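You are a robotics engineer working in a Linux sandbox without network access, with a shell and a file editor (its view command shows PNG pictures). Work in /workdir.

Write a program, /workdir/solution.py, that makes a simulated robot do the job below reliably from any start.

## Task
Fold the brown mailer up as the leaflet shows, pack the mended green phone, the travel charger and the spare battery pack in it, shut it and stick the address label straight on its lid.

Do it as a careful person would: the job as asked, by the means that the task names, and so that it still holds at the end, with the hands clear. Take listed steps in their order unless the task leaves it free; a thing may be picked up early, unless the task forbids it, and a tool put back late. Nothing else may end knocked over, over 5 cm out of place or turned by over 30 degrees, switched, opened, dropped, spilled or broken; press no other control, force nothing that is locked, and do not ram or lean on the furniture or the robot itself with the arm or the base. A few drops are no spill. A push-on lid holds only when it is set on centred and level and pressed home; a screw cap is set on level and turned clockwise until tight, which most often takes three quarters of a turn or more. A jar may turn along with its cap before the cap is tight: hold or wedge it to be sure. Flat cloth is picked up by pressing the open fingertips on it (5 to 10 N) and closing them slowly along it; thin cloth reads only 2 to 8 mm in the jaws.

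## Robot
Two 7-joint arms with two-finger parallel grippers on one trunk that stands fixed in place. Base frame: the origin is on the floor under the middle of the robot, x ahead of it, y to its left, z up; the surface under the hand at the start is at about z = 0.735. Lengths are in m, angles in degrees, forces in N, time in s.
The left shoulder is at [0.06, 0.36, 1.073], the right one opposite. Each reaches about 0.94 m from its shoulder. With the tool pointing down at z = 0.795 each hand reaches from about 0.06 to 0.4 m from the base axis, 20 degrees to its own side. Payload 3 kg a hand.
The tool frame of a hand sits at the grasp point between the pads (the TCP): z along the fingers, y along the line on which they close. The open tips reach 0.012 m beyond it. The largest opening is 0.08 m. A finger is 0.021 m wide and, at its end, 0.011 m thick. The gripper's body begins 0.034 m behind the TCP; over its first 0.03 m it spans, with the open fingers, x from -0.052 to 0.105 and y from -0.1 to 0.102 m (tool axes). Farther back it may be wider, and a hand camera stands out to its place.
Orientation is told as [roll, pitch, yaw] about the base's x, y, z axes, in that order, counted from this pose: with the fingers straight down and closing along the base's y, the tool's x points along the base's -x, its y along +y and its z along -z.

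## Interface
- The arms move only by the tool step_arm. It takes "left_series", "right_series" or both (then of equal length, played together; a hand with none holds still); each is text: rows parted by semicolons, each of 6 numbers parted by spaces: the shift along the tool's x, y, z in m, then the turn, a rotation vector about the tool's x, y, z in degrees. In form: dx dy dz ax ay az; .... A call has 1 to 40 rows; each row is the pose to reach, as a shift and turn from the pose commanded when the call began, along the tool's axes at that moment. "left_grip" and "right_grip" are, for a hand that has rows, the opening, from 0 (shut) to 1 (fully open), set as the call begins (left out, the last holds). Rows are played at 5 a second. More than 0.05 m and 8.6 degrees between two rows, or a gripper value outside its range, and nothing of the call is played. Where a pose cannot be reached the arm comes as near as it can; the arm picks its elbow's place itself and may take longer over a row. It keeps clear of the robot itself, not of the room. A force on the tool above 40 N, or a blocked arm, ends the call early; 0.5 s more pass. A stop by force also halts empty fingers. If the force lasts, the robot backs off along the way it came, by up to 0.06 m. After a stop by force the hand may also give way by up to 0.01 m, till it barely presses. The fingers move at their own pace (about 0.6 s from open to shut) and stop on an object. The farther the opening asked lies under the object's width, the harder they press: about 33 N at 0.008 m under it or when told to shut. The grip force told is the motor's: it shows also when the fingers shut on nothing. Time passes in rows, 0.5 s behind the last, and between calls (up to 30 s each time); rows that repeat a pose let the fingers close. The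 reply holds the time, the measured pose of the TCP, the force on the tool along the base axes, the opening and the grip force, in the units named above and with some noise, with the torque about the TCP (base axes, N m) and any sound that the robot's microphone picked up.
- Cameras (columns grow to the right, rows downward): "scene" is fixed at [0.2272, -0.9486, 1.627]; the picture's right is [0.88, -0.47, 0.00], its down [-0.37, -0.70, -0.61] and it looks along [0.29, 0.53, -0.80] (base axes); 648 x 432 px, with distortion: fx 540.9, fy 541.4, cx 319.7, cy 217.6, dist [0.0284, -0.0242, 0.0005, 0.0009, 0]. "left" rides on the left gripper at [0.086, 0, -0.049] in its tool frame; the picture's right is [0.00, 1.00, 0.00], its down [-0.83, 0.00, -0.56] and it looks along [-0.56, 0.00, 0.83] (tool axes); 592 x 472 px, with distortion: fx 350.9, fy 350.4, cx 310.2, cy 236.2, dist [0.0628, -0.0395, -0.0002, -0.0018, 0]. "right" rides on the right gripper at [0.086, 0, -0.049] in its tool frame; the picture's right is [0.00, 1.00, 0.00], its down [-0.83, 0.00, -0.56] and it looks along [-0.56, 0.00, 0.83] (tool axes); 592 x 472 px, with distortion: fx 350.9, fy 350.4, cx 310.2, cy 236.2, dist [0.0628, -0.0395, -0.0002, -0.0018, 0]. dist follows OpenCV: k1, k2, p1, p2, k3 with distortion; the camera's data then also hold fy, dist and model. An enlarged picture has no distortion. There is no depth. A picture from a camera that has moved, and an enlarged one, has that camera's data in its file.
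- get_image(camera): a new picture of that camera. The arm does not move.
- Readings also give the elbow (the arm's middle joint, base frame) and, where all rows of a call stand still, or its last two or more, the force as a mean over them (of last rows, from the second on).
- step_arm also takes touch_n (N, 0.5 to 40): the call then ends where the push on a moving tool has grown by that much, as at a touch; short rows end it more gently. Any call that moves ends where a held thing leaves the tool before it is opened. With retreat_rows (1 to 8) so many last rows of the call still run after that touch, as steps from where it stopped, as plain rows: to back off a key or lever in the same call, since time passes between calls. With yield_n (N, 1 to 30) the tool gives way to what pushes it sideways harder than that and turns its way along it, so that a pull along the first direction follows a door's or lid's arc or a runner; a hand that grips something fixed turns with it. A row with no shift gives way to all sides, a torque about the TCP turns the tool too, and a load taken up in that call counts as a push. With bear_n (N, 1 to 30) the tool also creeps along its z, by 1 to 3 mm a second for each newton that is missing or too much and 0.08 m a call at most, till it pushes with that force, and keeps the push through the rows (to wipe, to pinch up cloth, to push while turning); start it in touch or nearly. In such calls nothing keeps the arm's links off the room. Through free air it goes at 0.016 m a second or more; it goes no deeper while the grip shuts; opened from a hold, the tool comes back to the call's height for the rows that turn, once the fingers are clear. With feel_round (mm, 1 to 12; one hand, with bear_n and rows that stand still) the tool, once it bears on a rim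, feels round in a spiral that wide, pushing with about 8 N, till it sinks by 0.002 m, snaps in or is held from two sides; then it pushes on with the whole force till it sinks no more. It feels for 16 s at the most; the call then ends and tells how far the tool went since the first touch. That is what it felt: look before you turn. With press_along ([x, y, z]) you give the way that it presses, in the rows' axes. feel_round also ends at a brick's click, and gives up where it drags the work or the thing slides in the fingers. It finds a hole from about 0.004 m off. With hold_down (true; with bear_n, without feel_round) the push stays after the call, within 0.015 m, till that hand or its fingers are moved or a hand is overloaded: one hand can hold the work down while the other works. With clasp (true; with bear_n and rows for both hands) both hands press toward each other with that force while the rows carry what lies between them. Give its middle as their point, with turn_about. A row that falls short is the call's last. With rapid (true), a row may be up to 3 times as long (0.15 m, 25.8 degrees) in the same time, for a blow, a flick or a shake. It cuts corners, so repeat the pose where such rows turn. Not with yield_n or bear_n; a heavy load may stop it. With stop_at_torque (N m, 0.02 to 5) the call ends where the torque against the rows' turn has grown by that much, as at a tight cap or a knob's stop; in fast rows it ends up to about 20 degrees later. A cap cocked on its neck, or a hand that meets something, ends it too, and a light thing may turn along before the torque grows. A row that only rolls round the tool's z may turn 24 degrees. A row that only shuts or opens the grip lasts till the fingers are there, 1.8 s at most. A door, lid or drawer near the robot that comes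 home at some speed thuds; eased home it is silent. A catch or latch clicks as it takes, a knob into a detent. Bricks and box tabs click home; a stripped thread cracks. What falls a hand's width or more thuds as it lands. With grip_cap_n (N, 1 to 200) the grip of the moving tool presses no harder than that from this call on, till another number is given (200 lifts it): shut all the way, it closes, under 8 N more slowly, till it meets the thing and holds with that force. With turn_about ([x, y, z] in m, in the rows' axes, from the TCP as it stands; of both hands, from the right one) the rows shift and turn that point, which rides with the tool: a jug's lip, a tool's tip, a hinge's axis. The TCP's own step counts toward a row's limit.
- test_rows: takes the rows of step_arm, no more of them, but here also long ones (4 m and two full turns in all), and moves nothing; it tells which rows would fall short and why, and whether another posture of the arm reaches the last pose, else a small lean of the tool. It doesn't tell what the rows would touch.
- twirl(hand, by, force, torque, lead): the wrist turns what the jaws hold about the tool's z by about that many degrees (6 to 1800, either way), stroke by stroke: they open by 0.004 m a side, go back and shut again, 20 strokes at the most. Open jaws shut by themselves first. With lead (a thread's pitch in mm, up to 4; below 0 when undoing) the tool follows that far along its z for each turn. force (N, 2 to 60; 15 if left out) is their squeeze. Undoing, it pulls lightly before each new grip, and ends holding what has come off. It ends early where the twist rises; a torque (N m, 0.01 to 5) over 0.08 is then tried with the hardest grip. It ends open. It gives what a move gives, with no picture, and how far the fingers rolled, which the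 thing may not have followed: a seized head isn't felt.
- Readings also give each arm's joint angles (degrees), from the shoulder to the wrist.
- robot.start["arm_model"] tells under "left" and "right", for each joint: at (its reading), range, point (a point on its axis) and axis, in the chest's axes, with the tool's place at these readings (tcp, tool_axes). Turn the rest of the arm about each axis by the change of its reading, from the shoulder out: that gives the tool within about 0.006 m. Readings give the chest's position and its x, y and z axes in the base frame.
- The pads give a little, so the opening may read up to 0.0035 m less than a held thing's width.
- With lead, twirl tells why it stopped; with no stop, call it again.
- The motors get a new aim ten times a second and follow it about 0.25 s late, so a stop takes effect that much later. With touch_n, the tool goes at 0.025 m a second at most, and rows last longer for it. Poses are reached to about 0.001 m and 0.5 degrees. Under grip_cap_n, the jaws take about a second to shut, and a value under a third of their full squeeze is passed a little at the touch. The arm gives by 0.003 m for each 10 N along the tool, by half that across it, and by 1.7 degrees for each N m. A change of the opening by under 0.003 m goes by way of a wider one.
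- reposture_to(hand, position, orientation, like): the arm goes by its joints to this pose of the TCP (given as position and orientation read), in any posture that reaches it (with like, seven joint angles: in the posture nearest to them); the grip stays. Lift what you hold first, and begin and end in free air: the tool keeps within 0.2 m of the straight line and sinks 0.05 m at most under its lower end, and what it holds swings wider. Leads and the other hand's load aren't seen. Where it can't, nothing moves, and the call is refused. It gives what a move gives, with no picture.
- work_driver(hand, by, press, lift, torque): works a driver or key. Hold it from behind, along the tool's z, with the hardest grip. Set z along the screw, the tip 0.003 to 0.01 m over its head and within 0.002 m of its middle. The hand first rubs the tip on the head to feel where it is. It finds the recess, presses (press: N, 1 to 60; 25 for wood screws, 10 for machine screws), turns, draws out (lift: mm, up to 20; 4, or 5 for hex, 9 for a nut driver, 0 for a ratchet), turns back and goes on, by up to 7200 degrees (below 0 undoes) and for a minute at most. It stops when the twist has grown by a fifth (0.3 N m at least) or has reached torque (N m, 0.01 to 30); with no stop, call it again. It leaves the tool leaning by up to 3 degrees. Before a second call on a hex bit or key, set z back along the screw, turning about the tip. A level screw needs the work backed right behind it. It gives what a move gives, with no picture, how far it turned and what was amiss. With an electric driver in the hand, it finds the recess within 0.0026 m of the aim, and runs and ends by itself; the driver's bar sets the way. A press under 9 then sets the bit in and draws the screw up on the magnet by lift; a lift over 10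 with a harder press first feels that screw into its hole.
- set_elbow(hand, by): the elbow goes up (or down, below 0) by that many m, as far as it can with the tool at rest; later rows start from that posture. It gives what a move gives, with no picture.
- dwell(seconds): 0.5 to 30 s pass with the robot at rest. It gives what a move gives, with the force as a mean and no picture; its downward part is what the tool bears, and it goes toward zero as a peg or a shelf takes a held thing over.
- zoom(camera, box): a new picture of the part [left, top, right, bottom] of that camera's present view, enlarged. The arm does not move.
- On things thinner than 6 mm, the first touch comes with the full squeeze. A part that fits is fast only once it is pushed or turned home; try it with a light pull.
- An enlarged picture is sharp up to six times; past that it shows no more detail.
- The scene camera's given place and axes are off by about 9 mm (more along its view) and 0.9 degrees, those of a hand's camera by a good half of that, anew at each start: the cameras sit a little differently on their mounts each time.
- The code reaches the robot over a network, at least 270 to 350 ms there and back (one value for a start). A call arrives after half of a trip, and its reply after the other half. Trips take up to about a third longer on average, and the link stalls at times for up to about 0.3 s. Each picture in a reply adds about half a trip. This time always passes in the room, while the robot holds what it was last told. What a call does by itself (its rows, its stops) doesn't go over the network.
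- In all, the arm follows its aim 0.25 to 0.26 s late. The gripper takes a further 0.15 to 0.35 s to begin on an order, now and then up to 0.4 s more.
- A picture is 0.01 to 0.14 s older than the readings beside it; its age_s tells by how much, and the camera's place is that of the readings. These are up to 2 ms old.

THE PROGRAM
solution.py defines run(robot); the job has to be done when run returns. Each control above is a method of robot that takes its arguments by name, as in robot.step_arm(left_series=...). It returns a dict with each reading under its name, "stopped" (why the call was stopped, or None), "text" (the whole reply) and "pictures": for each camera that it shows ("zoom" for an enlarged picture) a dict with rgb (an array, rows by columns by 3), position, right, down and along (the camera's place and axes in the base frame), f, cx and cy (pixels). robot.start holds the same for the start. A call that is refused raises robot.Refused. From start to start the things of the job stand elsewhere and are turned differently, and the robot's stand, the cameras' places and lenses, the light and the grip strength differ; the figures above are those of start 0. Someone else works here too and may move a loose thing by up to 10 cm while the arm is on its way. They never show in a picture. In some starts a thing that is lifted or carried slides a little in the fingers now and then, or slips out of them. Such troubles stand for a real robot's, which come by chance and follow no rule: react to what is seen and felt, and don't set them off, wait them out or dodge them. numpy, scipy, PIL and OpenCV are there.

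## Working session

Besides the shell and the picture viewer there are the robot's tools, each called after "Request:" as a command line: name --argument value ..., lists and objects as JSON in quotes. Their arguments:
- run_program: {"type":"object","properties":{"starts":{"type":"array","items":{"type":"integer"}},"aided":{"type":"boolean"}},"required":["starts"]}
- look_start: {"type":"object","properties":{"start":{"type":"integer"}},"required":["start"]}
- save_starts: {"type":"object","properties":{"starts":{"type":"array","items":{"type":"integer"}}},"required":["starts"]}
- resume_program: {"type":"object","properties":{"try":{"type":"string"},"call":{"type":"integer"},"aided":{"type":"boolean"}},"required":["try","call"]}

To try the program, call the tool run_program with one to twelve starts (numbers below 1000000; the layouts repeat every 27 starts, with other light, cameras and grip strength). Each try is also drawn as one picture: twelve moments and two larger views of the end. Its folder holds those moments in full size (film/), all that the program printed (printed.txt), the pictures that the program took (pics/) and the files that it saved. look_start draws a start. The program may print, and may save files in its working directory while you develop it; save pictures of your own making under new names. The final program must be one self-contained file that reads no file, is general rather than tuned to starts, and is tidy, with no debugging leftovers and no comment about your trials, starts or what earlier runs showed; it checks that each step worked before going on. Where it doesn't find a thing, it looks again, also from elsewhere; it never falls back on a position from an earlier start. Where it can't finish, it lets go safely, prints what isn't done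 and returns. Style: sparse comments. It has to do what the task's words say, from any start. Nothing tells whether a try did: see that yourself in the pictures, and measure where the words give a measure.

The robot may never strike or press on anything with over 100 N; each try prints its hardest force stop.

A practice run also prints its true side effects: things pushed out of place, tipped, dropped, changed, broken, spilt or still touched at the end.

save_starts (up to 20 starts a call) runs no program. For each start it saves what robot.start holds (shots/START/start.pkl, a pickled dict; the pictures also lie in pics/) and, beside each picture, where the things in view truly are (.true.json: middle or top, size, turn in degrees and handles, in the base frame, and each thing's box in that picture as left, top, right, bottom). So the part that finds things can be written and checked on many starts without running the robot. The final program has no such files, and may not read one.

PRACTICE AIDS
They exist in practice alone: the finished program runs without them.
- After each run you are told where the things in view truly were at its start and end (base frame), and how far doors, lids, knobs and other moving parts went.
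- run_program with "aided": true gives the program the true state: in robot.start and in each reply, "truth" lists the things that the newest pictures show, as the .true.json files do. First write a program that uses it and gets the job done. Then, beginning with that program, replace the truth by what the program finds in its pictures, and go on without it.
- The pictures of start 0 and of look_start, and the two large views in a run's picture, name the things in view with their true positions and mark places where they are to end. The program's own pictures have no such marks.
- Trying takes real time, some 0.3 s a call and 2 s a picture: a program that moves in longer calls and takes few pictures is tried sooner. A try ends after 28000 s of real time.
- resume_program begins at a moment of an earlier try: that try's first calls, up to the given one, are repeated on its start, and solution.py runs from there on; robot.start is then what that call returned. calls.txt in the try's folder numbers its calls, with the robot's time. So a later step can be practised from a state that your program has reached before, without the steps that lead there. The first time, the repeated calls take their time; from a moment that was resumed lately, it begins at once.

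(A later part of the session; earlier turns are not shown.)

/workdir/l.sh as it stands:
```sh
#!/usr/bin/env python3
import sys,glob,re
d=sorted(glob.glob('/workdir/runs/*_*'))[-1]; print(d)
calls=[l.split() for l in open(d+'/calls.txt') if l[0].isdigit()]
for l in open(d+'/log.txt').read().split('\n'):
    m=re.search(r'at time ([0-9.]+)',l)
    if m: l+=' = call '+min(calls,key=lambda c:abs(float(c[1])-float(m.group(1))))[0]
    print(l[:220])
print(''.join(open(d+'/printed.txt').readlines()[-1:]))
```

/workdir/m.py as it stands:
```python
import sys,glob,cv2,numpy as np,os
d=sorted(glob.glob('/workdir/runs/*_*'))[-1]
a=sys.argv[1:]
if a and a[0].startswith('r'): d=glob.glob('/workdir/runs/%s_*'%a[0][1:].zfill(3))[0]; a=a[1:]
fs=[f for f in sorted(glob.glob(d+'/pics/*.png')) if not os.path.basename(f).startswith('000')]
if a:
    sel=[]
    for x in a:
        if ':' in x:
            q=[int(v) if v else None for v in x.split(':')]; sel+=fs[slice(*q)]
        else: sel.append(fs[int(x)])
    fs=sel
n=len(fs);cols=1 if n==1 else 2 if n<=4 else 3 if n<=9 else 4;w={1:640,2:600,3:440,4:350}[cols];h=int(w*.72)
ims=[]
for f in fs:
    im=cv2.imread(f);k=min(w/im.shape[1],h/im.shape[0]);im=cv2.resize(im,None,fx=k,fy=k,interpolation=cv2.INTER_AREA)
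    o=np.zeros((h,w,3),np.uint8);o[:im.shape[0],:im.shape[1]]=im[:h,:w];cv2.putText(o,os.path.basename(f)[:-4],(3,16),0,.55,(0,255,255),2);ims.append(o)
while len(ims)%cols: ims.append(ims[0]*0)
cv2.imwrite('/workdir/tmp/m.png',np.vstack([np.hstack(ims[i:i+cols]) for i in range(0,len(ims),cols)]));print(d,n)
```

Request:
resume_program --try "080_start7" --call 300 --aided true

```text
start 7: the program crashed; ended at 592 s after 4 calls; force stops 0; side effects: pk box left roll is still touched; picture: runs/081_start7/film.png
truly, at the start (base frame, m): brown mailer middle [0.547, -0.282, 0.738], turned 132.0 degrees; mended green phone middle [0.558, -0.632, 0.743], turned 1.0 degrees; brown mailer inside top [0.544, -0.285, 0.74], turned 132.0 degrees; travel charger middle [0.399, -0.657, 0.745], turned 134.0 degrees; spare battery pack middle [0.644, -0.739, 0.743], turned 92.0 degrees; address label middle [0.466, 0.021, 0.81], turned -95.0 degrees; brown mailer right front ear middle [0.533, -0.145, 0.738], turned to -0.0 degrees (shut 90.0, open 0.0); label feeder middle [0.509, 0.017, 0.772], turned -95.0 degrees; brown mailer front wall middle [0.608, -0.228, 0.738], turned to 0.0 degrees (shut 90.0, open 0.0); brown mailer left lid wing middle [0.495, -0.468, 0.738], turned to 0.0 degrees (shut 90.0, open 0.0); brown mailer right outer wall middle [0.465, -0.189, 0.738], turned to -0.0 degrees (shut 90.0, open 0.0); brown mailer tuck flap middle [0.368, -0.441, 0.738], turned to -0.0 degrees (shut 90.0, open 0.0); brown mailer right wall top middle [0.442, -0.164, 0.738], turned to -0.0 degrees (shut 90.0, open 0.0); brown mailer lid middle [0.425, -0.39, 0.738], turned to -0.0 degrees (shut 90.0, open 0.0); brown mailer right inner wall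 middle [0.421, -0.139, 0.738], turned to -0.0 degrees (shut 90.0, open 0.0); brown mailer left back ear middle [0.561, -0.42, 0.738], turned to 0.0 degrees (shut 90.0, open 0.0)
truly, at the end (base frame, m): brown mailer middle [0.48, -0.331, 0.739], turned -90.0 degrees; mended green phone middle [0.558, -0.632, 0.743], turned 1.0 degrees; brown mailer inside top [0.484, -0.331, 0.74], turned -90.0 degrees; travel charger middle [0.399, -0.657, 0.745], turned 134.0 degrees; spare battery pack middle [0.644, -0.739, 0.743], turned 92.0 degrees; address label middle [0.466, 0.021, 0.81], turned -95.0 degrees; brown mailer left wall top middle [0.48, -0.242, 0.8], turned to 80.5 degrees (shut 90.0, open 0.0); brown mailer left front ear middle [0.448, -0.241, 0.77], turned to 90.0 degrees (shut 90.0, open 0.0); brown mailer left inner wall middle [0.48, -0.245, 0.771], turned to 98.8 degrees (shut 90.0, open 0.0); brown mailer left outer wall middle [0.48, -0.238, 0.769], turned to 90.4 degrees (shut 90.0, open 0.0); brown mailer left back ear middle [0.513, -0.241, 0.77], turned to 90.0 degrees (shut 90.0, open 0.0); brown mailer front wall middle [0.426, -0.331, 0.769], turned to 84.3 degrees (shut 90.0, open 0.0); brown mailer left lid wing middle [0.545, -0.227, 0.849], turned to 0.4 degrees (shut 90.0, open 0.0); brown mailer back wall middle [0.536, -0.331, 0.769], turned to 83.1 degrees (shut 90.0, open 0.0); brown mailer lid middle [0.545, -0.331, 0.849], turned to 0.4 degrees (shut 90.0, open 0.0); brown mailer tuck flap middle [0.542, -0.331, 0.924], turned to 25.4 degrees (shut 90.0, open 0.0)
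truly, parts that move: brown mailer right front ear turns from 90 (shut) to 0 (open) degrees: -0 at the start, -10.1 to 168.3 on the way, 89.4 at the end; brown mailer front wall turns from 90 (shut) to 0 (open) degrees: 0 at the start, 0 to 86.2 on the way, 84.3 at the end; brown mailer left lid wing turns from 90 (shut) to 0 (open) degrees: 0 at the start, 0 to 0.4 on the way, 0.4 at the end; brown mailer right outer wall turns from 90 (shut) to 0 (open) degrees: -0 at the start, -0.8 to 90.5 on the way, 89.5 at the end; brown mailer tuck flap turns from 90 (shut) to 0 (open) degrees: -0 at the start, -0 to 25.6 on the way, 25.4 at the end; brown mailer right wall top turns from 90 (shut) to 0 (open) degrees: -0 at the start, -1.2 to 85.2 on the way, 84.3 at the end; brown mailer lid turns from 90 (shut) to 0 (open) degrees: -0 at the start, -0 to 1.3 on the way, 0.4 at the end; brown mailer right inner wall turns from 90 (shut) to 0 (open) degrees: -0 at the start, -0 to 127.3 on the way, 95 at the end
Traceback (most recent call last):
  File "solution.py", line 475, in run
    j.fly(h,vec(60,-30,135),R,(P(70),R),grip=0)
    ~~~~~^^^^^^^^^^^^^^^^^^^^^^^^^^^^^^^^^^^^^^
  File "solution.py", line 290, in fly
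    s.rise(h)
    ~~~~~~^^^
  File "solution.py", line 288, in rise
    if p[2]<s.top-5: s.go(h,vec(p[0],p[1],s.top))
                     ~~~~^^^^^^^^^^^^^^^^^^^^^^^^
  File "solution.py", line 283, in go
    def go(s,h,p,R=None,**kw): return s.via(h,[(p,s.aim(h)[1] if R is None else R)],**kw)
                                      ~~~~~^^^^^^^^^^^^^^^^^^^^^^^^^^^^^^^^^^^^^^^^^^^^^^
  File "solution.py", line 282, in via
    def via(s,h,poses,**kw): return s.b.via(h,[s.T(p,R) for p,R in poses],**kw)
                                    ~~~~~~~^^^^^^^^^^^^^^^^^^^^^^^^^^^^^^^^^^^^
  File "solution.py", line 114, in via
    return s.play({h:path+[path[-1]]*hold},{h:grip},**kw)
           ~~~~~~^^^^^^^^^^^^^^^^^^^^^^^^^^^^^^^^^^^^^^^^
  File "solution.py", line 105, in play
    if not soft: raise Trouble('out of reach')
                 ^^^^^^^^^^^^^^^^^^^^^^^^^^^^^
<run_path>.Trouble: out of reach
```

```bash
cd /workdir; ./l.sh | cut -c1-190; python3 m.py -6:
```

```text
/workdir/runs/081_start7
>> resumed BW=83 FW=84 LBE=90 LIW=99 LOW=90 LWT=80 RFE=89 RIW=95 RWT=84 ([0.48, -0.331, 0.739], -90.0, 0)
#4 t=590 r [ 159.3 -140.1  159.9] err [1.  0.9 1.8] 0.0 F [ 0.2 -0.5  0.8] w 39.8 g 193 
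#5 t=592 r [ 159.7 -139.6  166.3] err [   1.4    1.4 -123.7] 0.0 F [-0.5  0.4  0.2] w 39.8 g 196 right hand out of reach, approached as far as the arm can: row 1 (row 1: joint 1, 5 at its en
[array([ 45. ,  44.8,  18.8, 106.8,  40.9,  -5.2, -59.5]), array([-164.8,    9. ,  128. ,  152.7, -163.9,  -17.5,   37.7])]

<run_path>.Trouble: out of reach

/workdir/runs/081_start7 3
```

View /workdir/tmp/m.png

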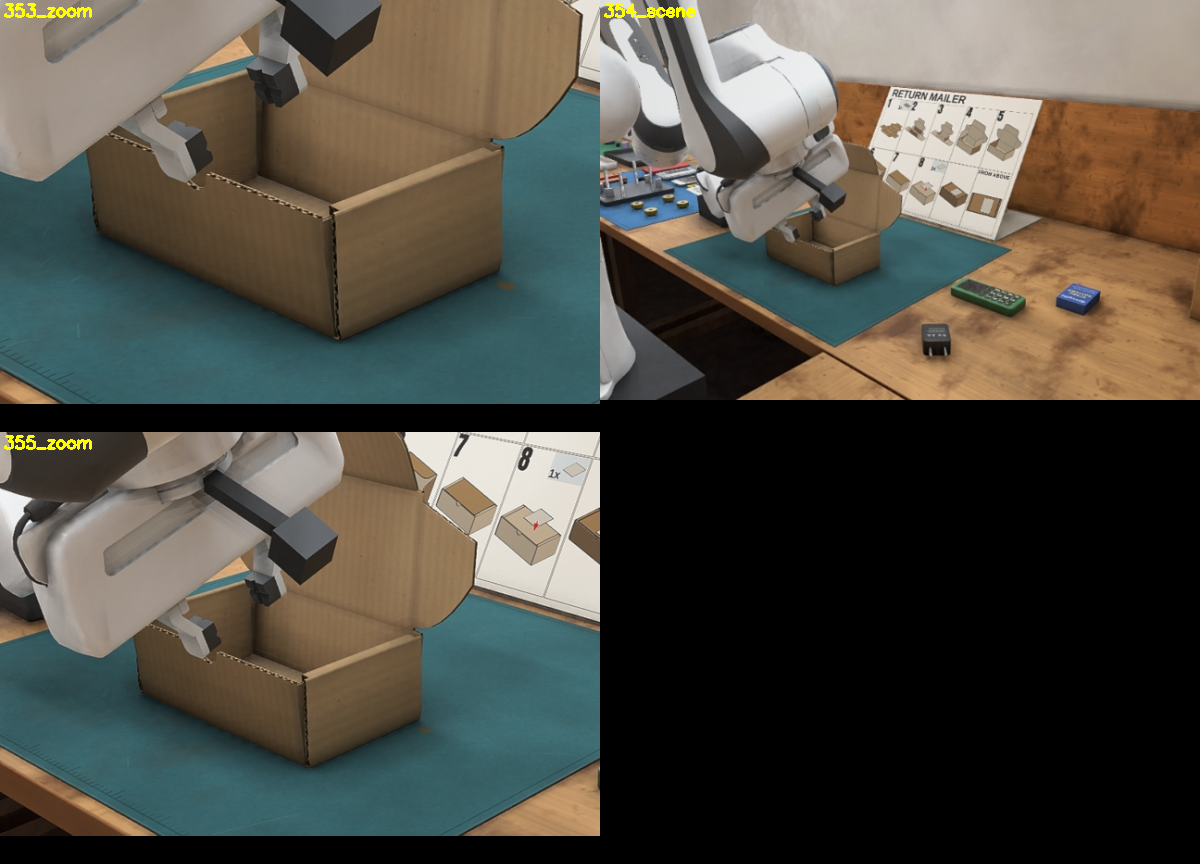

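```bash
cd /workdir; cat dev/core.py; cat mk.sh l.sh m.py
```

```text
import numpy as np, cv2, time, pickle
from scipy.spatial.transform import Rotation as Rot
np.set_printoptions(precision=1,suppress=True,linewidth=200)
_log=None
def print(*a):
    global _log
    if _log is None: _log=open('log.txt','w')
    _log.write(' '.join(str(x) for x in a)+'\n'); _log.flush()
def short(k): return ''.join(w[0] for w in k.replace('brown mailer ','').split()).upper()
R0=np.diag([-1.,1.,-1.])
X,Y,UP=np.eye(3)
HANDS=('left','right')
OTHER=dict(left='right',right='left')
class Trouble(Exception): pass
def sin(a): return np.sin(np.radians(a))
def cos(a): return np.cos(np.radians(a))
def norm(v): return float(np.linalg.norm(v))
def rpy2R(o): return Rot.from_euler('xyz',o,degrees=True).as_matrix()@R0
def R2rpy(R): return Rot.from_matrix(R@R0.T).as_euler('xyz',degrees=True)
def unit(v):
    v=np.array(v,float); return v/norm(v)
def rot(axis,deg): return Rot.from_rotvec(unit(axis)*deg,degrees=True).as_matrix()
def Rz(d): return rot(UP,d)
def rotvec(R): return Rot.from_matrix(R).as_rotvec(degrees=True)
def frame(z,x=None,y=None):
    z=unit(z)
    if x is not None:
        x=np.array(x,float); x=unit(x-z*(x@z)); return np.c_[x,np.cross(z,x),z]
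    y=np.array(y,float); y=unit(y-z*(y@z)); return np.c_[np.cross(y,z),y,z]
def interp(a,b,step=40,ang=8):
    rv=rotvec(a[1].T@b[1])
    n=int(max(1,np.ceil(norm(b[0]-a[0])/step),np.ceil(norm(rv)/ang)))
    return [(a[0]+(b[0]-a[0])*k/n,a[1]@Rot.from_rotvec(rv*k/n,degrees=True).as_matrix()) for k in range(1,n+1)]
class Bot:
    """All lengths in mm."""
    def __init__(s,robot):
        s.r=robot; s.last=robot.start; s.ref=(np.zeros(3),np.eye(3)); s.truth={}; s.sounds=''; s.stale=set()
        s.cmd={h:s.pose(h) for h in HANDS}
        s.chain={h:Chain((robot.start.get('arm_model') or ARM)[h],np.array(robot.start['chest position'])) for h in HANDS}
    def posture(s,h,path,other=None):
        """Joint angles at the first pose from which the arm follows the path with the most room."""
        ch=s.chain[h]; found=[]; now=s.joints(h)
        if other is None: other=s.chain[OTHER[h]].balls(s.joints(OTHER[h]))
        fine=[w for a,b in zip(path,path[1:]) for w in interp(a,b,60,15)]
        for q7 in (-45,-150,60):
            q0=np.array([42,12,0,110,0,58,q7] if h=='left' else [-10,10,0,120,0,50,q7],float)
            for w in interp(ch.fk(q0)[:2],path[0],80,25): q0,e=ch.ik(*w,q0,n=5,out=20)
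            for out in (20,0,40):
                q=ch.ik(*path[0],ch.ik(*path[0],q0,n=15,out=out)[0])[0]
                if any(norm(q-f[1])<8 for f in found): continue
                score=99; r=q
                for w in [path[0]]+fine:
                    r,e=ch.ik(*w,r,n=10)
                    room=np.minimum(r-ch.lim[:,0],ch.lim[:,1]-r).min()
                    score=min(score,min(room,20)-10*max(0,e-.5),gap(ch.balls(r),other)-35)
                found.append((score-.004*np.abs(q-now).sum(),q))
        return sorted(found,key=lambda f:-f[0])
    def fly(s,h,path):
        p,R=path[0]; found=[f for f in s.posture(h,path) if f[0]>-25]
        if not found: raise Trouble('out of reach')
        for score,q in found[:3]:
            try: s.last=s.r.reposture_to(hand=h,position=[float(v)/1000 for v in p],orientation=[float(v) for v in R2rpy(R)],like=[float(v) for v in q])
            except s.r.Refused as e: print('   refused',q,e); continue
            s.cmd[h]=(np.array(p,float),R); s.stale.discard(h); s.log(h,s.cmd[h]); print('   q %.0f'%score,q,s.joints(h))
            return
        s.go(h,p,R)
    def pose(s,h): return np.array(s.last[h+'_position'])*1000,rpy2R(s.last[h+'_orientation'])
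    def force(s,h): return np.array(s.last.get(h+'_mean force',s.last[h+'_force']))
    def width(s,h): return s.last[h+'_gripper_width']*1000
    def joints(s,h): return np.array(s.last[h+'_joint angles'])
    def heard(s,what): return what in s.sounds
    def sync(s,h): s.cmd[h]=s.pose(h)
    def rows(s,h,poses):
        p0,Ra=s.cmd[h]
        return ';'.join(' '.join('%.5f'%v for v in np.r_[Ra.T@(p-p0)/1000,rotvec(Ra.T@R)]) for p,R in poses)
    def log(s,h,goal):
        p,R=s.pose(h); c,M=s.ref
        ex=' | '.join(l for l in s.last['text'].split('\n') if not l.startswith(('time','left_','right_','chest','left joints','right joints','stops so','right joints','left joints')))
        print('#%d t=%.0f'%(s.r._n,s.last['time']),h[0],M.T@(p-c),'err',M.T@(p-goal[0]),'%.1f'%norm(rotvec(R.T@goal[1])),'F',M.T@s.force(h),'w %.1f'%s.width(h),'g %.0f'%gap(*[s.chain[k].balls(s.joints(k)) for k in HANDS]),
              ('touch'+' click'*('click' in ex)) if 'as much as was asked' in ex else ex[:200])
    def play(s,paths,grip={},soft=False,**kw):
        n=max(len(v) for v in paths.values())
        paths={h:v+[v[-1]]*(n-len(v)) for h,v in paths.items()}
        for i in range(0,n,40):
            a={h+'_series':s.rows(h,v[i:i+40]) for h,v in paths.items()}
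            if i==0: a.update({h+'_grip':min(1,g/80) for h,g in grip.items() if g is not None})
            old=dict(s.cmd)
            s.last=s.r.step_arm(**a,**kw); s.sounds+=' '.join(l for l in s.last['text'].split('\n') if 'heard' in l)
            for h,v in paths.items():
                goal=s.cmd[h]=v[i:i+40][-1]; p=s.pose(h)[0]
                s.log(h,goal)
                if s.last['stopped']:
                    line=[old[h]]+v[i:i+40]
                    fine=[q for u,w in zip(line,line[1:]) for q in interp(u,w,.1,.2)]+[old[h]]
                    s.cmd[h]=min(fine,key=lambda q:norm(q[0]-p))
                    if 'as much as was asked' not in s.last['text']: s.sync(h); s.stale.add(h)
                elif h in s.stale and norm(s.force(h))<2 and norm(goal[0]-old[h][0])>30: s.sync(h); s.stale.discard(h)
                elif 'bear_n' in kw:
                    d=old[h][1]@np.array(kw.get('press_along',[0,0,1.]))
                    s.cmd[h]=(goal[0]+d*(d@(p-goal[0])),goal[1])
            if 'out of reach' in s.last['text']:
                for h in paths: s.sync(h)
                print([s.joints(h) for h in HANDS])
                if not soft: raise Trouble('out of reach')
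            if s.last['stopped']:
                if not soft and 'as much as was asked' not in s.last['text']: raise Trouble(s.last['stopped'])
                break
        return s.last
    def via(s,h,poses,grip=None,step=40,ang=8,hold=0,**kw):
        path=[];cur=s.cmd[h]
        for q in poses:
            q=(np.array(q[0],float),q[1]); path+=interp(cur,q,step,ang); cur=q
        return s.play({h:path+[path[-1]]*hold},{h:grip},**kw)
    def go(s,h,p,R=None,**kw): return s.via(h,[(p,s.cmd[h][1] if R is None else R)],**kw)
    def shift(s,h,d,**kw): return s.go(h,s.cmd[h][0]+d,**kw)
    def exact(s,h,p,R=None,tol=.6,n=2,**kw):
        R=s.cmd[h][1] if R is None else R
        s.go(h,p,R,hold=1,**kw)
        for i in range(n):
            if norm(s.pose(h)[0]-p)<tol: break
            s.sync(h); s.go(h,p,R,hold=1)
        s.sync(h)
    def touch(s,h,d,force=2,step=1):
        return bool(s.shift(h,d,touch_n=force,step=step,soft=True)['stopped'])
    def pic(s,cam,box=None,show=True):
        r=s.r.get_image(camera=cam) if box is None else s.r.zoom(camera=cam,box=[float(v) for v in box])
        if 'truth' in r:
            s.truth={t['name']:t for t in r['truth']}
            if show: print('  pic #%d'%s.r._n,cam,' '.join('%s=%.0f'%(short(k),t['now']) for k,t in sorted(s.truth.items()) if 'now' in t),[(t['centre'],t['yaw'],t['tilt']) for k,t in s.truth.items() if k=='brown mailer'])
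        return list(r['pictures'].values())[0]
def project(pic,P):
    R=np.array([pic['right'],pic['down'],pic['along']]);q=(np.array(P)-np.array(pic['position'])*1000)@R.T
    z=np.maximum(q[...,2],1);x=q[...,0]/z;y=q[...,1]/z
    if pic.get('dist') is not None:
        k1,k2,p1,p2,k3=pic['dist'];r2=np.minimum(x*x+y*y,1.6);g=1+k1*r2+k2*r2**2+k3*r2**3
        x,y=x*g+2*p1*x*y+p2*(r2+2*x*x),y*g+p1*(r2+2*y*y)+2*p2*x*y
    return np.stack([pic['f']*x+pic['cx'],pic.get('fy',pic['f'])*y+pic['cy']],-1)
def zoom_at(b,cam,ref,P,half):
    u,v=project(ref,P); H,W=ref['rgb'].shape[:2]; hh=half*H/W
    u=np.clip(u,half,W-half); v=np.clip(v,hh,H-hh)
    return b.pic(cam,[u-half,v-hh,u+half,v+hh])
def blank_pose(truth):
    piv={'back wall':(0,51.3),'front wall':(0,-51.3)}
    T={t['name']:t for t in truth}; m=T['brown mailer']
    flat=all(abs(t.get('now',0))<2 for t in truth)
    if flat: piv.update({'lid':(0,112.2),'tuck flap':(0,212.2)})
    for n,g in(('left',-1),('right',1)):
        piv.update({n+' outer wall':(g*93.3,0)})
        if flat: piv.update({n+' back ear':(g*90,82.7),n+' front ear':(g*90,-82.7),n+' inner wall':(g*161.1,0),n+' wall top':(g*154.4,0),n+' lid wing':(g*82,160.7)})
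    A=[(0,0)];B=[m['centre'][:2]]
    for k,v in piv.items():
        if 'brown mailer '+k in T: A.append(v);B.append(T['brown mailer '+k]['pivot'][:2])
    A=np.array(A);B=np.array(B)*1000
    a=(A-A.mean(0))@[1,1j];bb=(B-B.mean(0))@[1,1j]
    yaw=np.degrees(np.angle((bb*a.conj()).sum())) if len(A)>3 else m['yaw']
    M=Rz(yaw); c=B.mean(0)-M[:2,:2]@A.mean(0)
    return np.r_[c,738.5],M
#!/bin/bash
# mk.sh eNN [dry-start] [FROM]
cd /workdir; (echo "FROM=${3:-0}"; cat dev/core.py dev/arm.py dev/armdata.py dev/model.py dev/fold.py dev/$1.py) > solution.py
if [ -n "$2" ]; then python3 dry.py $2 || echo 'def run(robot): pass' > solution.py; fi
#!/usr/bin/env python3
import sys,glob,re
d=sorted(glob.glob('/workdir/runs/*_*'))[-1]; print(d)
calls=[l.split() for l in open(d+'/calls.txt') if l[0].isdigit()]
for l in open(d+'/log.txt').read().split('\n'):
    m=re.search(r'at time ([0-9.]+)',l)
    if m: l+=' = call '+min(calls,key=lambda c:abs(float(c[1])-float(m.group(1))))[0]
    print(l[:220])
print(''.join(open(d+'/printed.txt').readlines()[-1:]))
import sys,glob,cv2,numpy as np,os
d=sorted(glob.glob('/workdir/runs/*_*'))[-1]
a=sys.argv[1:]
if a and a[0].startswith('r'): d=glob.glob('/workdir/runs/%s_*'%a[0][1:].zfill(3))[0]; a=a[1:]
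fs=[f for f in sorted(glob.glob(d+'/pics/*.png')) if not os.path.basename(f).startswith('000')]
if a:
    sel=[]
    for x in a:
        if ':' in x:
            q=[int(v) if v else None for v in x.split(':')]; sel+=fs[slice(*q)]
        else: sel.append(fs[int(x)])
    fs=sel
n=len(fs);cols=1 if n==1 else 2 if n<=4 else 3 if n<=9 else 4;w={1:640,2:600,3:440,4:350}[cols];h=int(w*.72)
ims=[]
for f in fs:
    im=cv2.imread(f);k=min(w/im.shape[1],h/im.shape[0]);im=cv2.resize(im,None,fx=k,fy=k,interpolation=cv2.INTER_AREA)
    o=np.zeros((h,w,3),np.uint8);o[:im.shape[0],:im.shape[1]]=im[:h,:w];cv2.putText(o,os.path.basename(f)[:-4],(3,16),0,.55,(0,255,255),2);ims.append(o)
while len(ims)%cols: ims.append(ims[0]*0)
cv2.imwrite('/workdir/tmp/m.png',np.vstack([np.hstack(ims[i:i+cols]) for i in range(0,len(ims),cols)]));print(d,n)
```

```bash
cd /workdir; cat dev/fold.py
```

```text
TIP,BACK=12,11
def heading(a): return np.array([cos(a),sin(a),0.])
def lean(d,t,x=None):
    """Tool axes with the wrist leaning by t toward heading d and the camera toward heading x."""
    return rot(heading(d+90),t)@frame(-UP,x=heading(d if x is None else x))
def drop(R,w=0):
    """How far the fingers reach below the TCP."""
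    return TIP*-R[2,2]+9*abs(R[2,0])+(w/2+10)*abs(R[2,1])
def against(P,n,R,w=0):
    """The TCP at which a fingertip touches the point P of a face whose outward normal is n."""
    q=np.tanh(6*R.T@n)
    return P-R@[-9*q[0],-(w/2+10)*q[1],TIP]
def vec(*p): return np.array(p,float)
def span(a,b,step): return np.linspace(a,b,int(np.ceil(abs(b-a)/step))+1)
STROKES=dict(back=([-32,15,35,52,90,120,150],(-16,9,24,40,77,77,77),(36,34,33,31,30,30,30),(-4,6,10,11,9,9,9),(46,41,39,37,33,30,38),(14,11,15,24,26,24,21)),
    low=([-30,40,88],(55,30,20),(28,30,32),(0,0,0),(43,42,37),(5,5,7)),
    high=([25,90,120,155],(90,)*4,(10,19,19,19),(0,)*4,(46,32,27,33),(25,27,27,27)))
def ear_pose(g,stroke,e,w=0):
    """The pose that has pushed an ear of side g to the angle e, touching it low so that its wall stays up."""
    keys=STROKES[stroke]; k=1 if stroke=='back' else -1
    a,t,u,r,z=[np.interp(e,keys[0],v) for v in keys[1:]]
    R=Rz(-a)@rot(X,-u)@lean(0,t); Q=rot(X,-k*6); H=vec(90,k*51.3,0)
    along=Q@vec(cos(e),-k*sin(e),0); n=Q@vec(sin(e),k*cos(e),0)
    tip=np.array([(x,y,TIP) for x in(-9,9) for y in((w/2,w/2+10) if w else(-10,10))])*[1,np.sign(heading(90-a)@R[:,1]),1]@R.T
    p=np.linalg.solve([n,along,UP],[n@H+1.5-(tip@n).min(),along@(H-tip.mean(0))+r,z-tip[:,2].min()])
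    return p*[g,1,1],R*np.outer([g,1,1],[1,g,1])
class Job:
    def __init__(s,robot):
        s.b=Bot(robot); s.sc=robot.start['pictures'].get('scene') if 'pictures' in robot.start else None
        if s.sc is None: s.sc=s.b.pic('scene',show=False)
        s.A={}; s.c=None; s.top=150
    def place(s,c,M): s.c,s.M=s.b.ref=np.array(c,float),M
    def T(s,p,R): return s.c+s.M@p,s.M@R
    def at(s,h): return s.M.T@(s.b.pose(h)[0]-s.c)
    def aim(s,h): return s.M.T@(s.b.cmd[h][0]-s.c),s.M.T@s.b.cmd[h][1]
    def F(s,h): return s.M.T@s.b.force(h)
    def via(s,h,poses,**kw): return s.b.via(h,[s.T(p,R) for p,R in poses],**kw)
    def go(s,h,p,R=None,**kw): return s.via(h,[(p,s.aim(h)[1] if R is None else R)],**kw)
    def shift(s,h,d,**kw): return s.b.shift(h,s.M@d,**kw)
    def touch(s,h,d,*a): return s.b.touch(h,s.M@d,*a)
    def rise(s,h):
        p=s.aim(h)[0]
        if p[2]<s.top-5: s.go(h,vec(p[0],p[1],s.top))
    def fly(s,h,p,R,*ahead,grip=None,then=()):
        s.rise(h)
        s.b.fly(h,[s.T(*w) for w in((vec(p[0],p[1],max(p[2],s.top)),R),(p,R))+ahead]+list(then))
        if p[2]<s.top: s.go(h,p,R,grip=grip)
    def rep(s,tag,*pts,half=60,fit=False):
        seen={}
        for P in pts:
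            u,v=project(s.sc,s.c+s.M@vec(*P)); hh=half*2/3
            u=np.clip(u,half,648-half); v=np.clip(v,hh,432-hh)
            s.b.pic('scene',[u-half,v-hh,u+half,v+hh],show=False); seen.update(s.b.truth)
        new={short(k):t['now'] for k,t in seen.items() if 'now' in t}; m=seen.get('brown mailer')
        if fit and m: s.place(*blank_pose(list(seen.values())))
        print('>>',tag,' '.join('%s=%.0f'%kv for kv in sorted(new.items()) if abs(kv[1])>2.9 and not(kv[0] in('RFE','RBE') and -14<kv[1]<0)),m and (m['centre'],m['yaw'],m['tilt']))
        if m and not fit and not getattr(s,'free',0) and(norm(vec(*m['centre'])[:2]*1000-s.c[:2])>7 or m['tilt']>5): raise Trouble('box moved')
    def hold(s,h,p,R,force=30,grip=70):
        b=s.b; p=vec(*p)
        s.go(h,p+UP*(drop(R,grip)+9),R,grip=grip,hold=1)
        b.touch(h,-UP*16)
        down=[float(v) for v in -R.T@UP]
        b.shift(h,0,hold=4,bear_n=force*.8,hold_down=True,press_along=down)
        side=b.force(h)*[1,1,0]
        b.shift(h,side/2.4,step=.7,hold=3,bear_n=force,hold_down=True,press_along=down)
    def let_go(s,h,up=15):
        b=s.b; b.sync(h); b.shift(h,UP*(up+22),step=14); b.sync(h)
    def level(s,h,z,tol=.5):
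        for i in range(3):
            d=z-s.at(h)[2]
            if abs(d)<tol: break
            s.shift(h,UP*d*.8,hold=2,step=2)
    def pry(s,h,H,U,L,R,ang,push,shrink=0):
        """Lifts a flat panel's edge by friction. H: a point of its hinge, U: outward, L: its length."""
        P=lambda u,z:H+(u+BACK)*U+(z+TIP)*UP
        for attempt in range(3):
            s.via(h,[(P(L+7,25),R),(P(L+6,5),R),(P(L+6,2.5),R)],grip=0,hold=3)
            s.level(h,TIP-.3)
            for i in range(2):
                s.touch(h,-U*((s.at(h)-P(L-6,0))@U),2.5,1)
                if (s.at(h)-P(L,0))@U<3.5: break
            s.level(h,TIP-.8)
            for i in range(5):
                d=push-s.F(h)@U
                if d<.15*push: break
                s.shift(h,-U*min(d/2.6,3),step=1,hold=2)
            p0=s.aim(h)[0]; off=U*((s.at(h)-P(L,0))@U+.5)
            arc=lambda a:U*((L-shrink*a/ang)*cos(a)-L)+UP*(L-shrink*a/ang)*sin(a)
            s.via(h,[(p0+arc(a),R) for a in 57/L*np.array([.6,1.5,2.7,4,5.5])],hold=1)
            s.via(h,[(p0+arc(a),R) for a in span(420/L,ang,130/L)],hold=2)
            held=s.F(h)@U>1 or abs(H[0])>100
            s.rep('pried %s'%held,H+U*L*.4+UP*20)
            s.via(h,[(P(0,0)+off+U*(L*cos(a)+1+(ang-a)*.3)+UP*(L*sin(a)+1),R) for a in span(ang*.9,ang*.1,500/L)])
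            if held: return off
        raise Trouble('panel would not lift')
    def crease(s,h,pose,k,goal):
        """Presses a long wall over, till the fingertip's place tells that it lies at the goal angle."""
        a=goal-6
        s.via(h,[pose(v) for v in span(132,a,2)],hold=2)
        for i in range(5):
            R=s.M.T@s.b.pose(h)[1]; tip=s.at(h)+R[:,2]*TIP
            edge=max((tip+R[:,j]*d for j,w in((0,10),(1,10.5)) for d in(-w,w)),key=lambda p:-k*p[1])
            now=181.6-np.degrees(np.arctan2(edge[2],51.3-k*edge[1])); print('   wall %.1f'%now)
            if now>goal-.8 or norm(s.F(h))>32: break
            a+=min(goal-now,4); s.via(h,[pose(a)],step=1.5,hold=2)
    def front_wall(s):
        h,g='left','right'; H=vec(55,-51.3,0); U=-Y; L=60.4; s.A['FW']=None
        R=lean(0,0); RH=lean(122,28)
        s.fly(h,H+U*80+UP*150,R,(H+U*80,R),(H-U*30+UP*40,R)); s.fly(g,vec(-38,20,150),RH,(vec(-38,20,15),RH)); s.hold(g,(-38,20,0),RH)
        off=s.pry(h,H,U,L,R,42,11)
        s.let_go(g); s.hold(g,(-45,150,0),RH)
        P=lambda u,z:H+off+(u+BACK)*U+(z+TIP)*UP
        def arc(a):
            if a<=90: return P(L*cos(a)+1.5*sin(a)-np.interp(a,[15,30,60,90],[1,3,1,0]),L*sin(a)-np.interp(a,[15,45,90],[9,10,10]))
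            r=np.interp(a,[90,120],[50,55]); return P(r*cos(a)+1.5*sin(a),r*sin(a)-1.5*cos(a))
        s.via(h,[(arc(15)+U*6,R)]+[(arc(a),R) for a in span(15,130,4)])
        s.crease(h,lambda a:(arc(a),R),-1,151); s.rep('FW bent',(0,-30,20))
        s.b.sync(h)
        s.via(h,[(arc(a),R) for a in span(135,80,12)]+[(arc(80)+UP*40,R)])
        s.let_go(g,100); s.A['FW']=83
    def pinch(s,h,p,R,w=40,up=45):
        s.via(h,[(p-R[:,2]*up,R),(p,R)],grip=w,hold=1)
        s.shift(h,UP*0,grip=0,hold=4)
        if not 0.5<s.b.width(h)<14: raise Trouble('nothing between the fingers')
    def release(s,h,w=40,up=45):
        s.shift(h,UP*0,grip=w,hold=3); s.shift(h,-s.aim(h)[1][:,2]*up)
    def carried(s,p,R,c,yaw):
        c=np.r_[c,s.c[2]]; y0=rotvec(s.M)[2]; turn=(yaw-y0+160)%360-160
        n=int(max(abs(turn)/4,norm(c-s.c)/12))+1
        return [(s.c+(c-s.c)*k+Rz(y0+turn*k)@p,Rz(y0+turn*k)@R) for k in np.linspace(0,1,n+1)]
    def carry(s,h,c,yaw):
        s.b.via(h,s.carried(*s.aim(h),c,yaw)[1:],hold=1); s.place(np.r_[c,s.c[2]],Rz(yaw))
    def back_wall(s):
        h,g='right','left'; H=vec(-15,51.3,0); U=Y; L=215.7; s.A['BW']=None
        R=lean(0,0,0); RH=lean(-58,28)
        s.via(g,[(vec(48,135,130),RH)]); s.hold(g,(48,135,0),RH)
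        s.fly(h,vec(-42,285,150),R,(vec(-42,285,10),R),(vec(-15,285,20),lean(90,30)))
        s.pry(h,vec(-42,212.2,0),U,54.8,R,52,11); s.rep('flap rest',(0,200,20))
        s.shift(h,vec(0,15,10))
        RH=lean(-25,28); s.let_go(g,30); s.go(g,vec(170,0,60),RH); s.hold(g,(170,0,0),RH,grip=60)
        def pose(a):
            t=np.interp(a,[3,10,25,45,77,90,105,150],[28,32,40,50,57,48,32,10]); R=lean(90,t)
            r=np.interp(a,[5,15,30,45,60,77,90,105,120,150],[L-12,L-16,L-18,L-24,L-38,165,120,56,54,55])
            along=U*cos(a)+UP*sin(a); out=U*sin(a)-UP*cos(a)
            return H+along*r+out*1.5-R@vec(-10,0,TIP),R
        p,R=pose(4); p[2]=drop(R)+4.5
        s.via(h,[(p+U*24+UP*10,R),(p+U*22+UP*2,R),(p+U*18,R),(p+U*9,R),(p,R)]+[pose(a) for a in span(5.5,20,1.5)]); s.rep('BW 20',(0,130,20),half=90)
        s.via(h,[pose(a) for a in span(22,77,3)]); s.rep('BW 77',(0,70,80))
        s.via(h,[pose(a) for a in span(78,105,2)]); s.rep('BW 105',(0,30,80))
        s.via(h,[pose(a) for a in span(108,130,3)])
        s.crease(h,pose,1,151); s.rep('BW bent',(0,0,20))
        s.b.sync(h)
        s.via(h,[pose(a) for a in span(135,105,6)]+[(pose(105)[0]+U*d,lean(90,32)) for d in(10,20,35,60)])
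        s.top=290; s.A.update(BW=88,L=2,TF=26); s.rep('BW rest',(0,30,60),half=90)
    def turn_box(s,h,x,c,yaw,cam=180):
        R=lean(-90,5,cam); p=vec(x,-51.3,0)+R[:,2]*-48; Ra=lean(-90,20,cam); way=[(p+vec(0,-22,40),Ra),(p+vec(0,-5,14),lean(-90,12,cam))]
        s.fly(h,p+vec(0,-45,70),Ra,then=s.carried(p,R,c,yaw)[::6],grip=40); s.via(h,way); s.pinch(h,p,R,up=0); s.carry(h,c,yaw)
        s.shift(h,UP*0,grip=40,hold=3); s.via(h,way[::-1]+[(p+vec(0,-55,80),Ra)])
    def ears(s,g):
        h='right'; k='LR'[g>0]; s.A[k+'BE']=None
        W=60 if g<0 else 46; back=lambda e,w=W:ear_pose(g,'back',e,w); low=lambda e:ear_pose(g,'low',e); high=lambda e:ear_pose(g,'high',e)
        p,R=back(-27,76)
        s.fly(h,p+vec(g*70,0,60),R,(p,R),back(50),back(150),low(0),high(150),(vec(g*235,-22,12),high(150)[1]),grip=76)
        s.via(h,[(p+vec(g*35,0,8),R),(p+vec(g*10,0,2),R),(p,R)]); s.rep('back ear start',(g*90,30,30),half=45)
        s.via(h,[back(e,76) for e in span(-27,2,6)]); s.via(h,[back(e) for e in span(10,156,6)],grip=W,hold=1,soft=True); s.rep('back ear bent',(g*90,30,30),half=45)
        p,R=back(85)
        s.via(h,[back(e) for e in span(145,85,12)]+[(p-R[:,2]*45,R),(vec(g*135,-95,100),low(-30)[1])]); s.rep('back ear rest',(g*70,50,30),half=45)
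        s.A[k+'BE']=85; s.A[k+'FE']=None
        p,R=low(-30)
        s.via(h,[(p+vec(g*15,-10,50),R)],grip=0,hold=2)
        s.via(h,[(p+vec(0,-3,8),R),(p,R)]+[low(e) for e in span(-30,82,7)]); s.rep('front ear 88',(g*90,-30,30),half=45)
        p,R=high(25)
        s.via(h,[low(e) for e in (70,50,30)]+[(p+vec(g*12,-8,8),R),(p,R)]); s.rep('front ear between',(g*90,-30,30),half=45)
        s.via(h,[high(e) for e in span(25,100,7)],hold=1); s.rep('front ear 100',(g*90,-30,30),half=45)
        s.via(h,[high(e) for e in span(105,155,7)],hold=1); s.rep('front ear bent',(g*90,-30,30),half=45)
        s.via(h,[high(e) for e in span(145,90,12)]+[(high(90)[0]+vec(g*15,0,d),R) for d in(0,55)]); s.rep('front ear rest',(g*90,-30,30),(g*70,50,30),half=45)
        s.A[k+'FE']=85
    def walls(s,tag): s.rep(tag,(0,0,30),half=45)
    def square_up(s,g):
        h='right'; R=lean(-90,18 if g<0 else 8); x=g*50; s.A['FW']=s.A['BW']=None
        s.via(h,[(vec(g*130,-100,70),R),(vec(x,-100,52),R),(vec(x,-80,56),R),(vec(x,-63,56),R)],hold=1); s.walls('FW pushed')
        s.via(h,[(vec(x,-70,56),R),(vec(x,-85,60),R),(vec(x,-85,260),R),(vec(x,125,260),R),(vec(x,125,200),R),(vec(x,70,202),R),(vec(x,45,202),R),(vec(x,25,202),R)],hold=1); s.walls('BW pushed')
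        s.via(h,[(vec(x,35,205),R),(vec(x,50,215),R),(vec(x,60,260),R),(vec(g*230,-20,260),R)]); s.walls('squared')
        s.A.update(FW=87,BW=87)
    def side(s,g):
        k='LR'[g>0]; s.A[k+'OW']=None
        h='right'; U=X*g; H=vec(g*93.2,-10,0); L=126.2; R=lean(0,0,-90); tilt=20 if g<0 else 4; R1=lean(-90,tilt); s.b.sounds=''
        s.go(h,vec(g*236,-24,80),R); s.walls('ears done')
        off=s.pry(h,vec(g*158,-24,0),U,61.4,R,48,9); s.shift(h,vec(g*10,0,20)); s.rep('side pried',(g*150,0,10),half=45)
        if g<0: s.square_up(g)
        P=lambda u,z,w=0:H+off+(u+BACK+w/2)*U+(z+TIP)*UP
        def arc(k):
            ow,curl,d,low,out,fwd=[np.interp(k,[0,10,20,30,40,50],v) for v in((0,0,24,50,74,92),(13,35,35,35,32,28),(0,0,0,3,16,24),(9,9,9,7,0,0),(10,16,26,26,12,0),(0,0,0,4,14,20))]
            a=ow+curl; E=H+off+U*(63*cos(ow)+(63-d)*cos(a)+d/16*sin(a))+UP*(63*sin(ow)+(63-d)*sin(a)-d/16*cos(a))
            Q=rot(Y,g*out)@lean(-90,fwd*tilt/20)
            return E+rot(Y,g*out)@(U*BACK+UP*(TIP-low)),Q
        p,Q=arc(0)
        s.via(h,[(p+U*10+UP*45,Q),(p+U*9+UP*8,Q),(p+U*7+UP*1,Q)]+[arc(k) for k in span(0,20,1.2)]); s.rep('side 24',(g*150,0,30))
        s.via(h,[arc(k) for k in span(21,50,1.2)]); s.rep('side up',(g*90,0,50)); s.walls('')
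        R=R1
        def over(f,w):
            u=-3.3-40*sin(f)+5.5*cos(f); z=61+40*cos(f)+5.5*sin(f)
            return P(u,z,w)
        s.via(h,[(over(f,0),R) for f in span(30,45,5)]); s.rep('side 45',(g*90,0,50)); s.walls('')
        for w in(20,40,60): s.go(h,over(45,w),grip=w,hold=1)
        s.via(h,[(over(f,60),R) for f in span(50,95,5)]); s.rep('side 95',(g*90,0,50)); s.walls('')
        mid=lambda w,z:H+off*.5+U*(2.3-w/2)+UP*(z+TIP)
        for w,z in((52,53),(44,45),(44,33),(34,31)): s.go(h,mid(w,z),grip=w,hold=1,step=4,soft=True)
        s.rep('side rolled',(g*90,0,30),half=45)
    def lock(s,g):
        h='right'; k='LR'[g>0]; tilt=20 if g<0 else 4; R=lean(-90,tilt); s.b.sounds=''
        mid=lambda w,z:vec(g*(95.5-w/2),-10,z+TIP)
        seat=63.6-34*cos(tilt)+21*sin(tilt)
        for attempt in range(4):
            for i in range(3):
                if not s.go(h,mid(11,seat-6),grip=0,hold=5,step=4,soft=True,grip_cap_n=200)['stopped']: break
            s.go(h,mid(11,seat-23),step=2,hold=2,soft=True,grip_cap_n=(10,13,8,11)[attempt]); s.rep('side pressed',(g*90,0,30),half=45)
            if not s.b.last['stopped'] and s.F(h)[2]<31: s.shift(h,UP*max(-4,(s.F(h)[2]-34)/3.1),step=1,hold=2,soft=True); s.rep('side pressed',(g*90,0,30),half=45)
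            s.go(h,mid(11,seat-15),grip=15,hold=2,step=4,soft=True,grip_cap_n=200)
            s.go(h,mid(11,seat-25),step=2,soft=True,touch_n=24); s.rep('side home',(g*90,0,30),half=45)
            if s.b.heard('click'): break
        else: raise Trouble('no click')
        s.shift(h,-R[:,2]*80); s.rep('side rest',(g*90,0,30),half=45)
        s.A.update({k+'OW':90,k+'WT':90,k+'IW':90})
```

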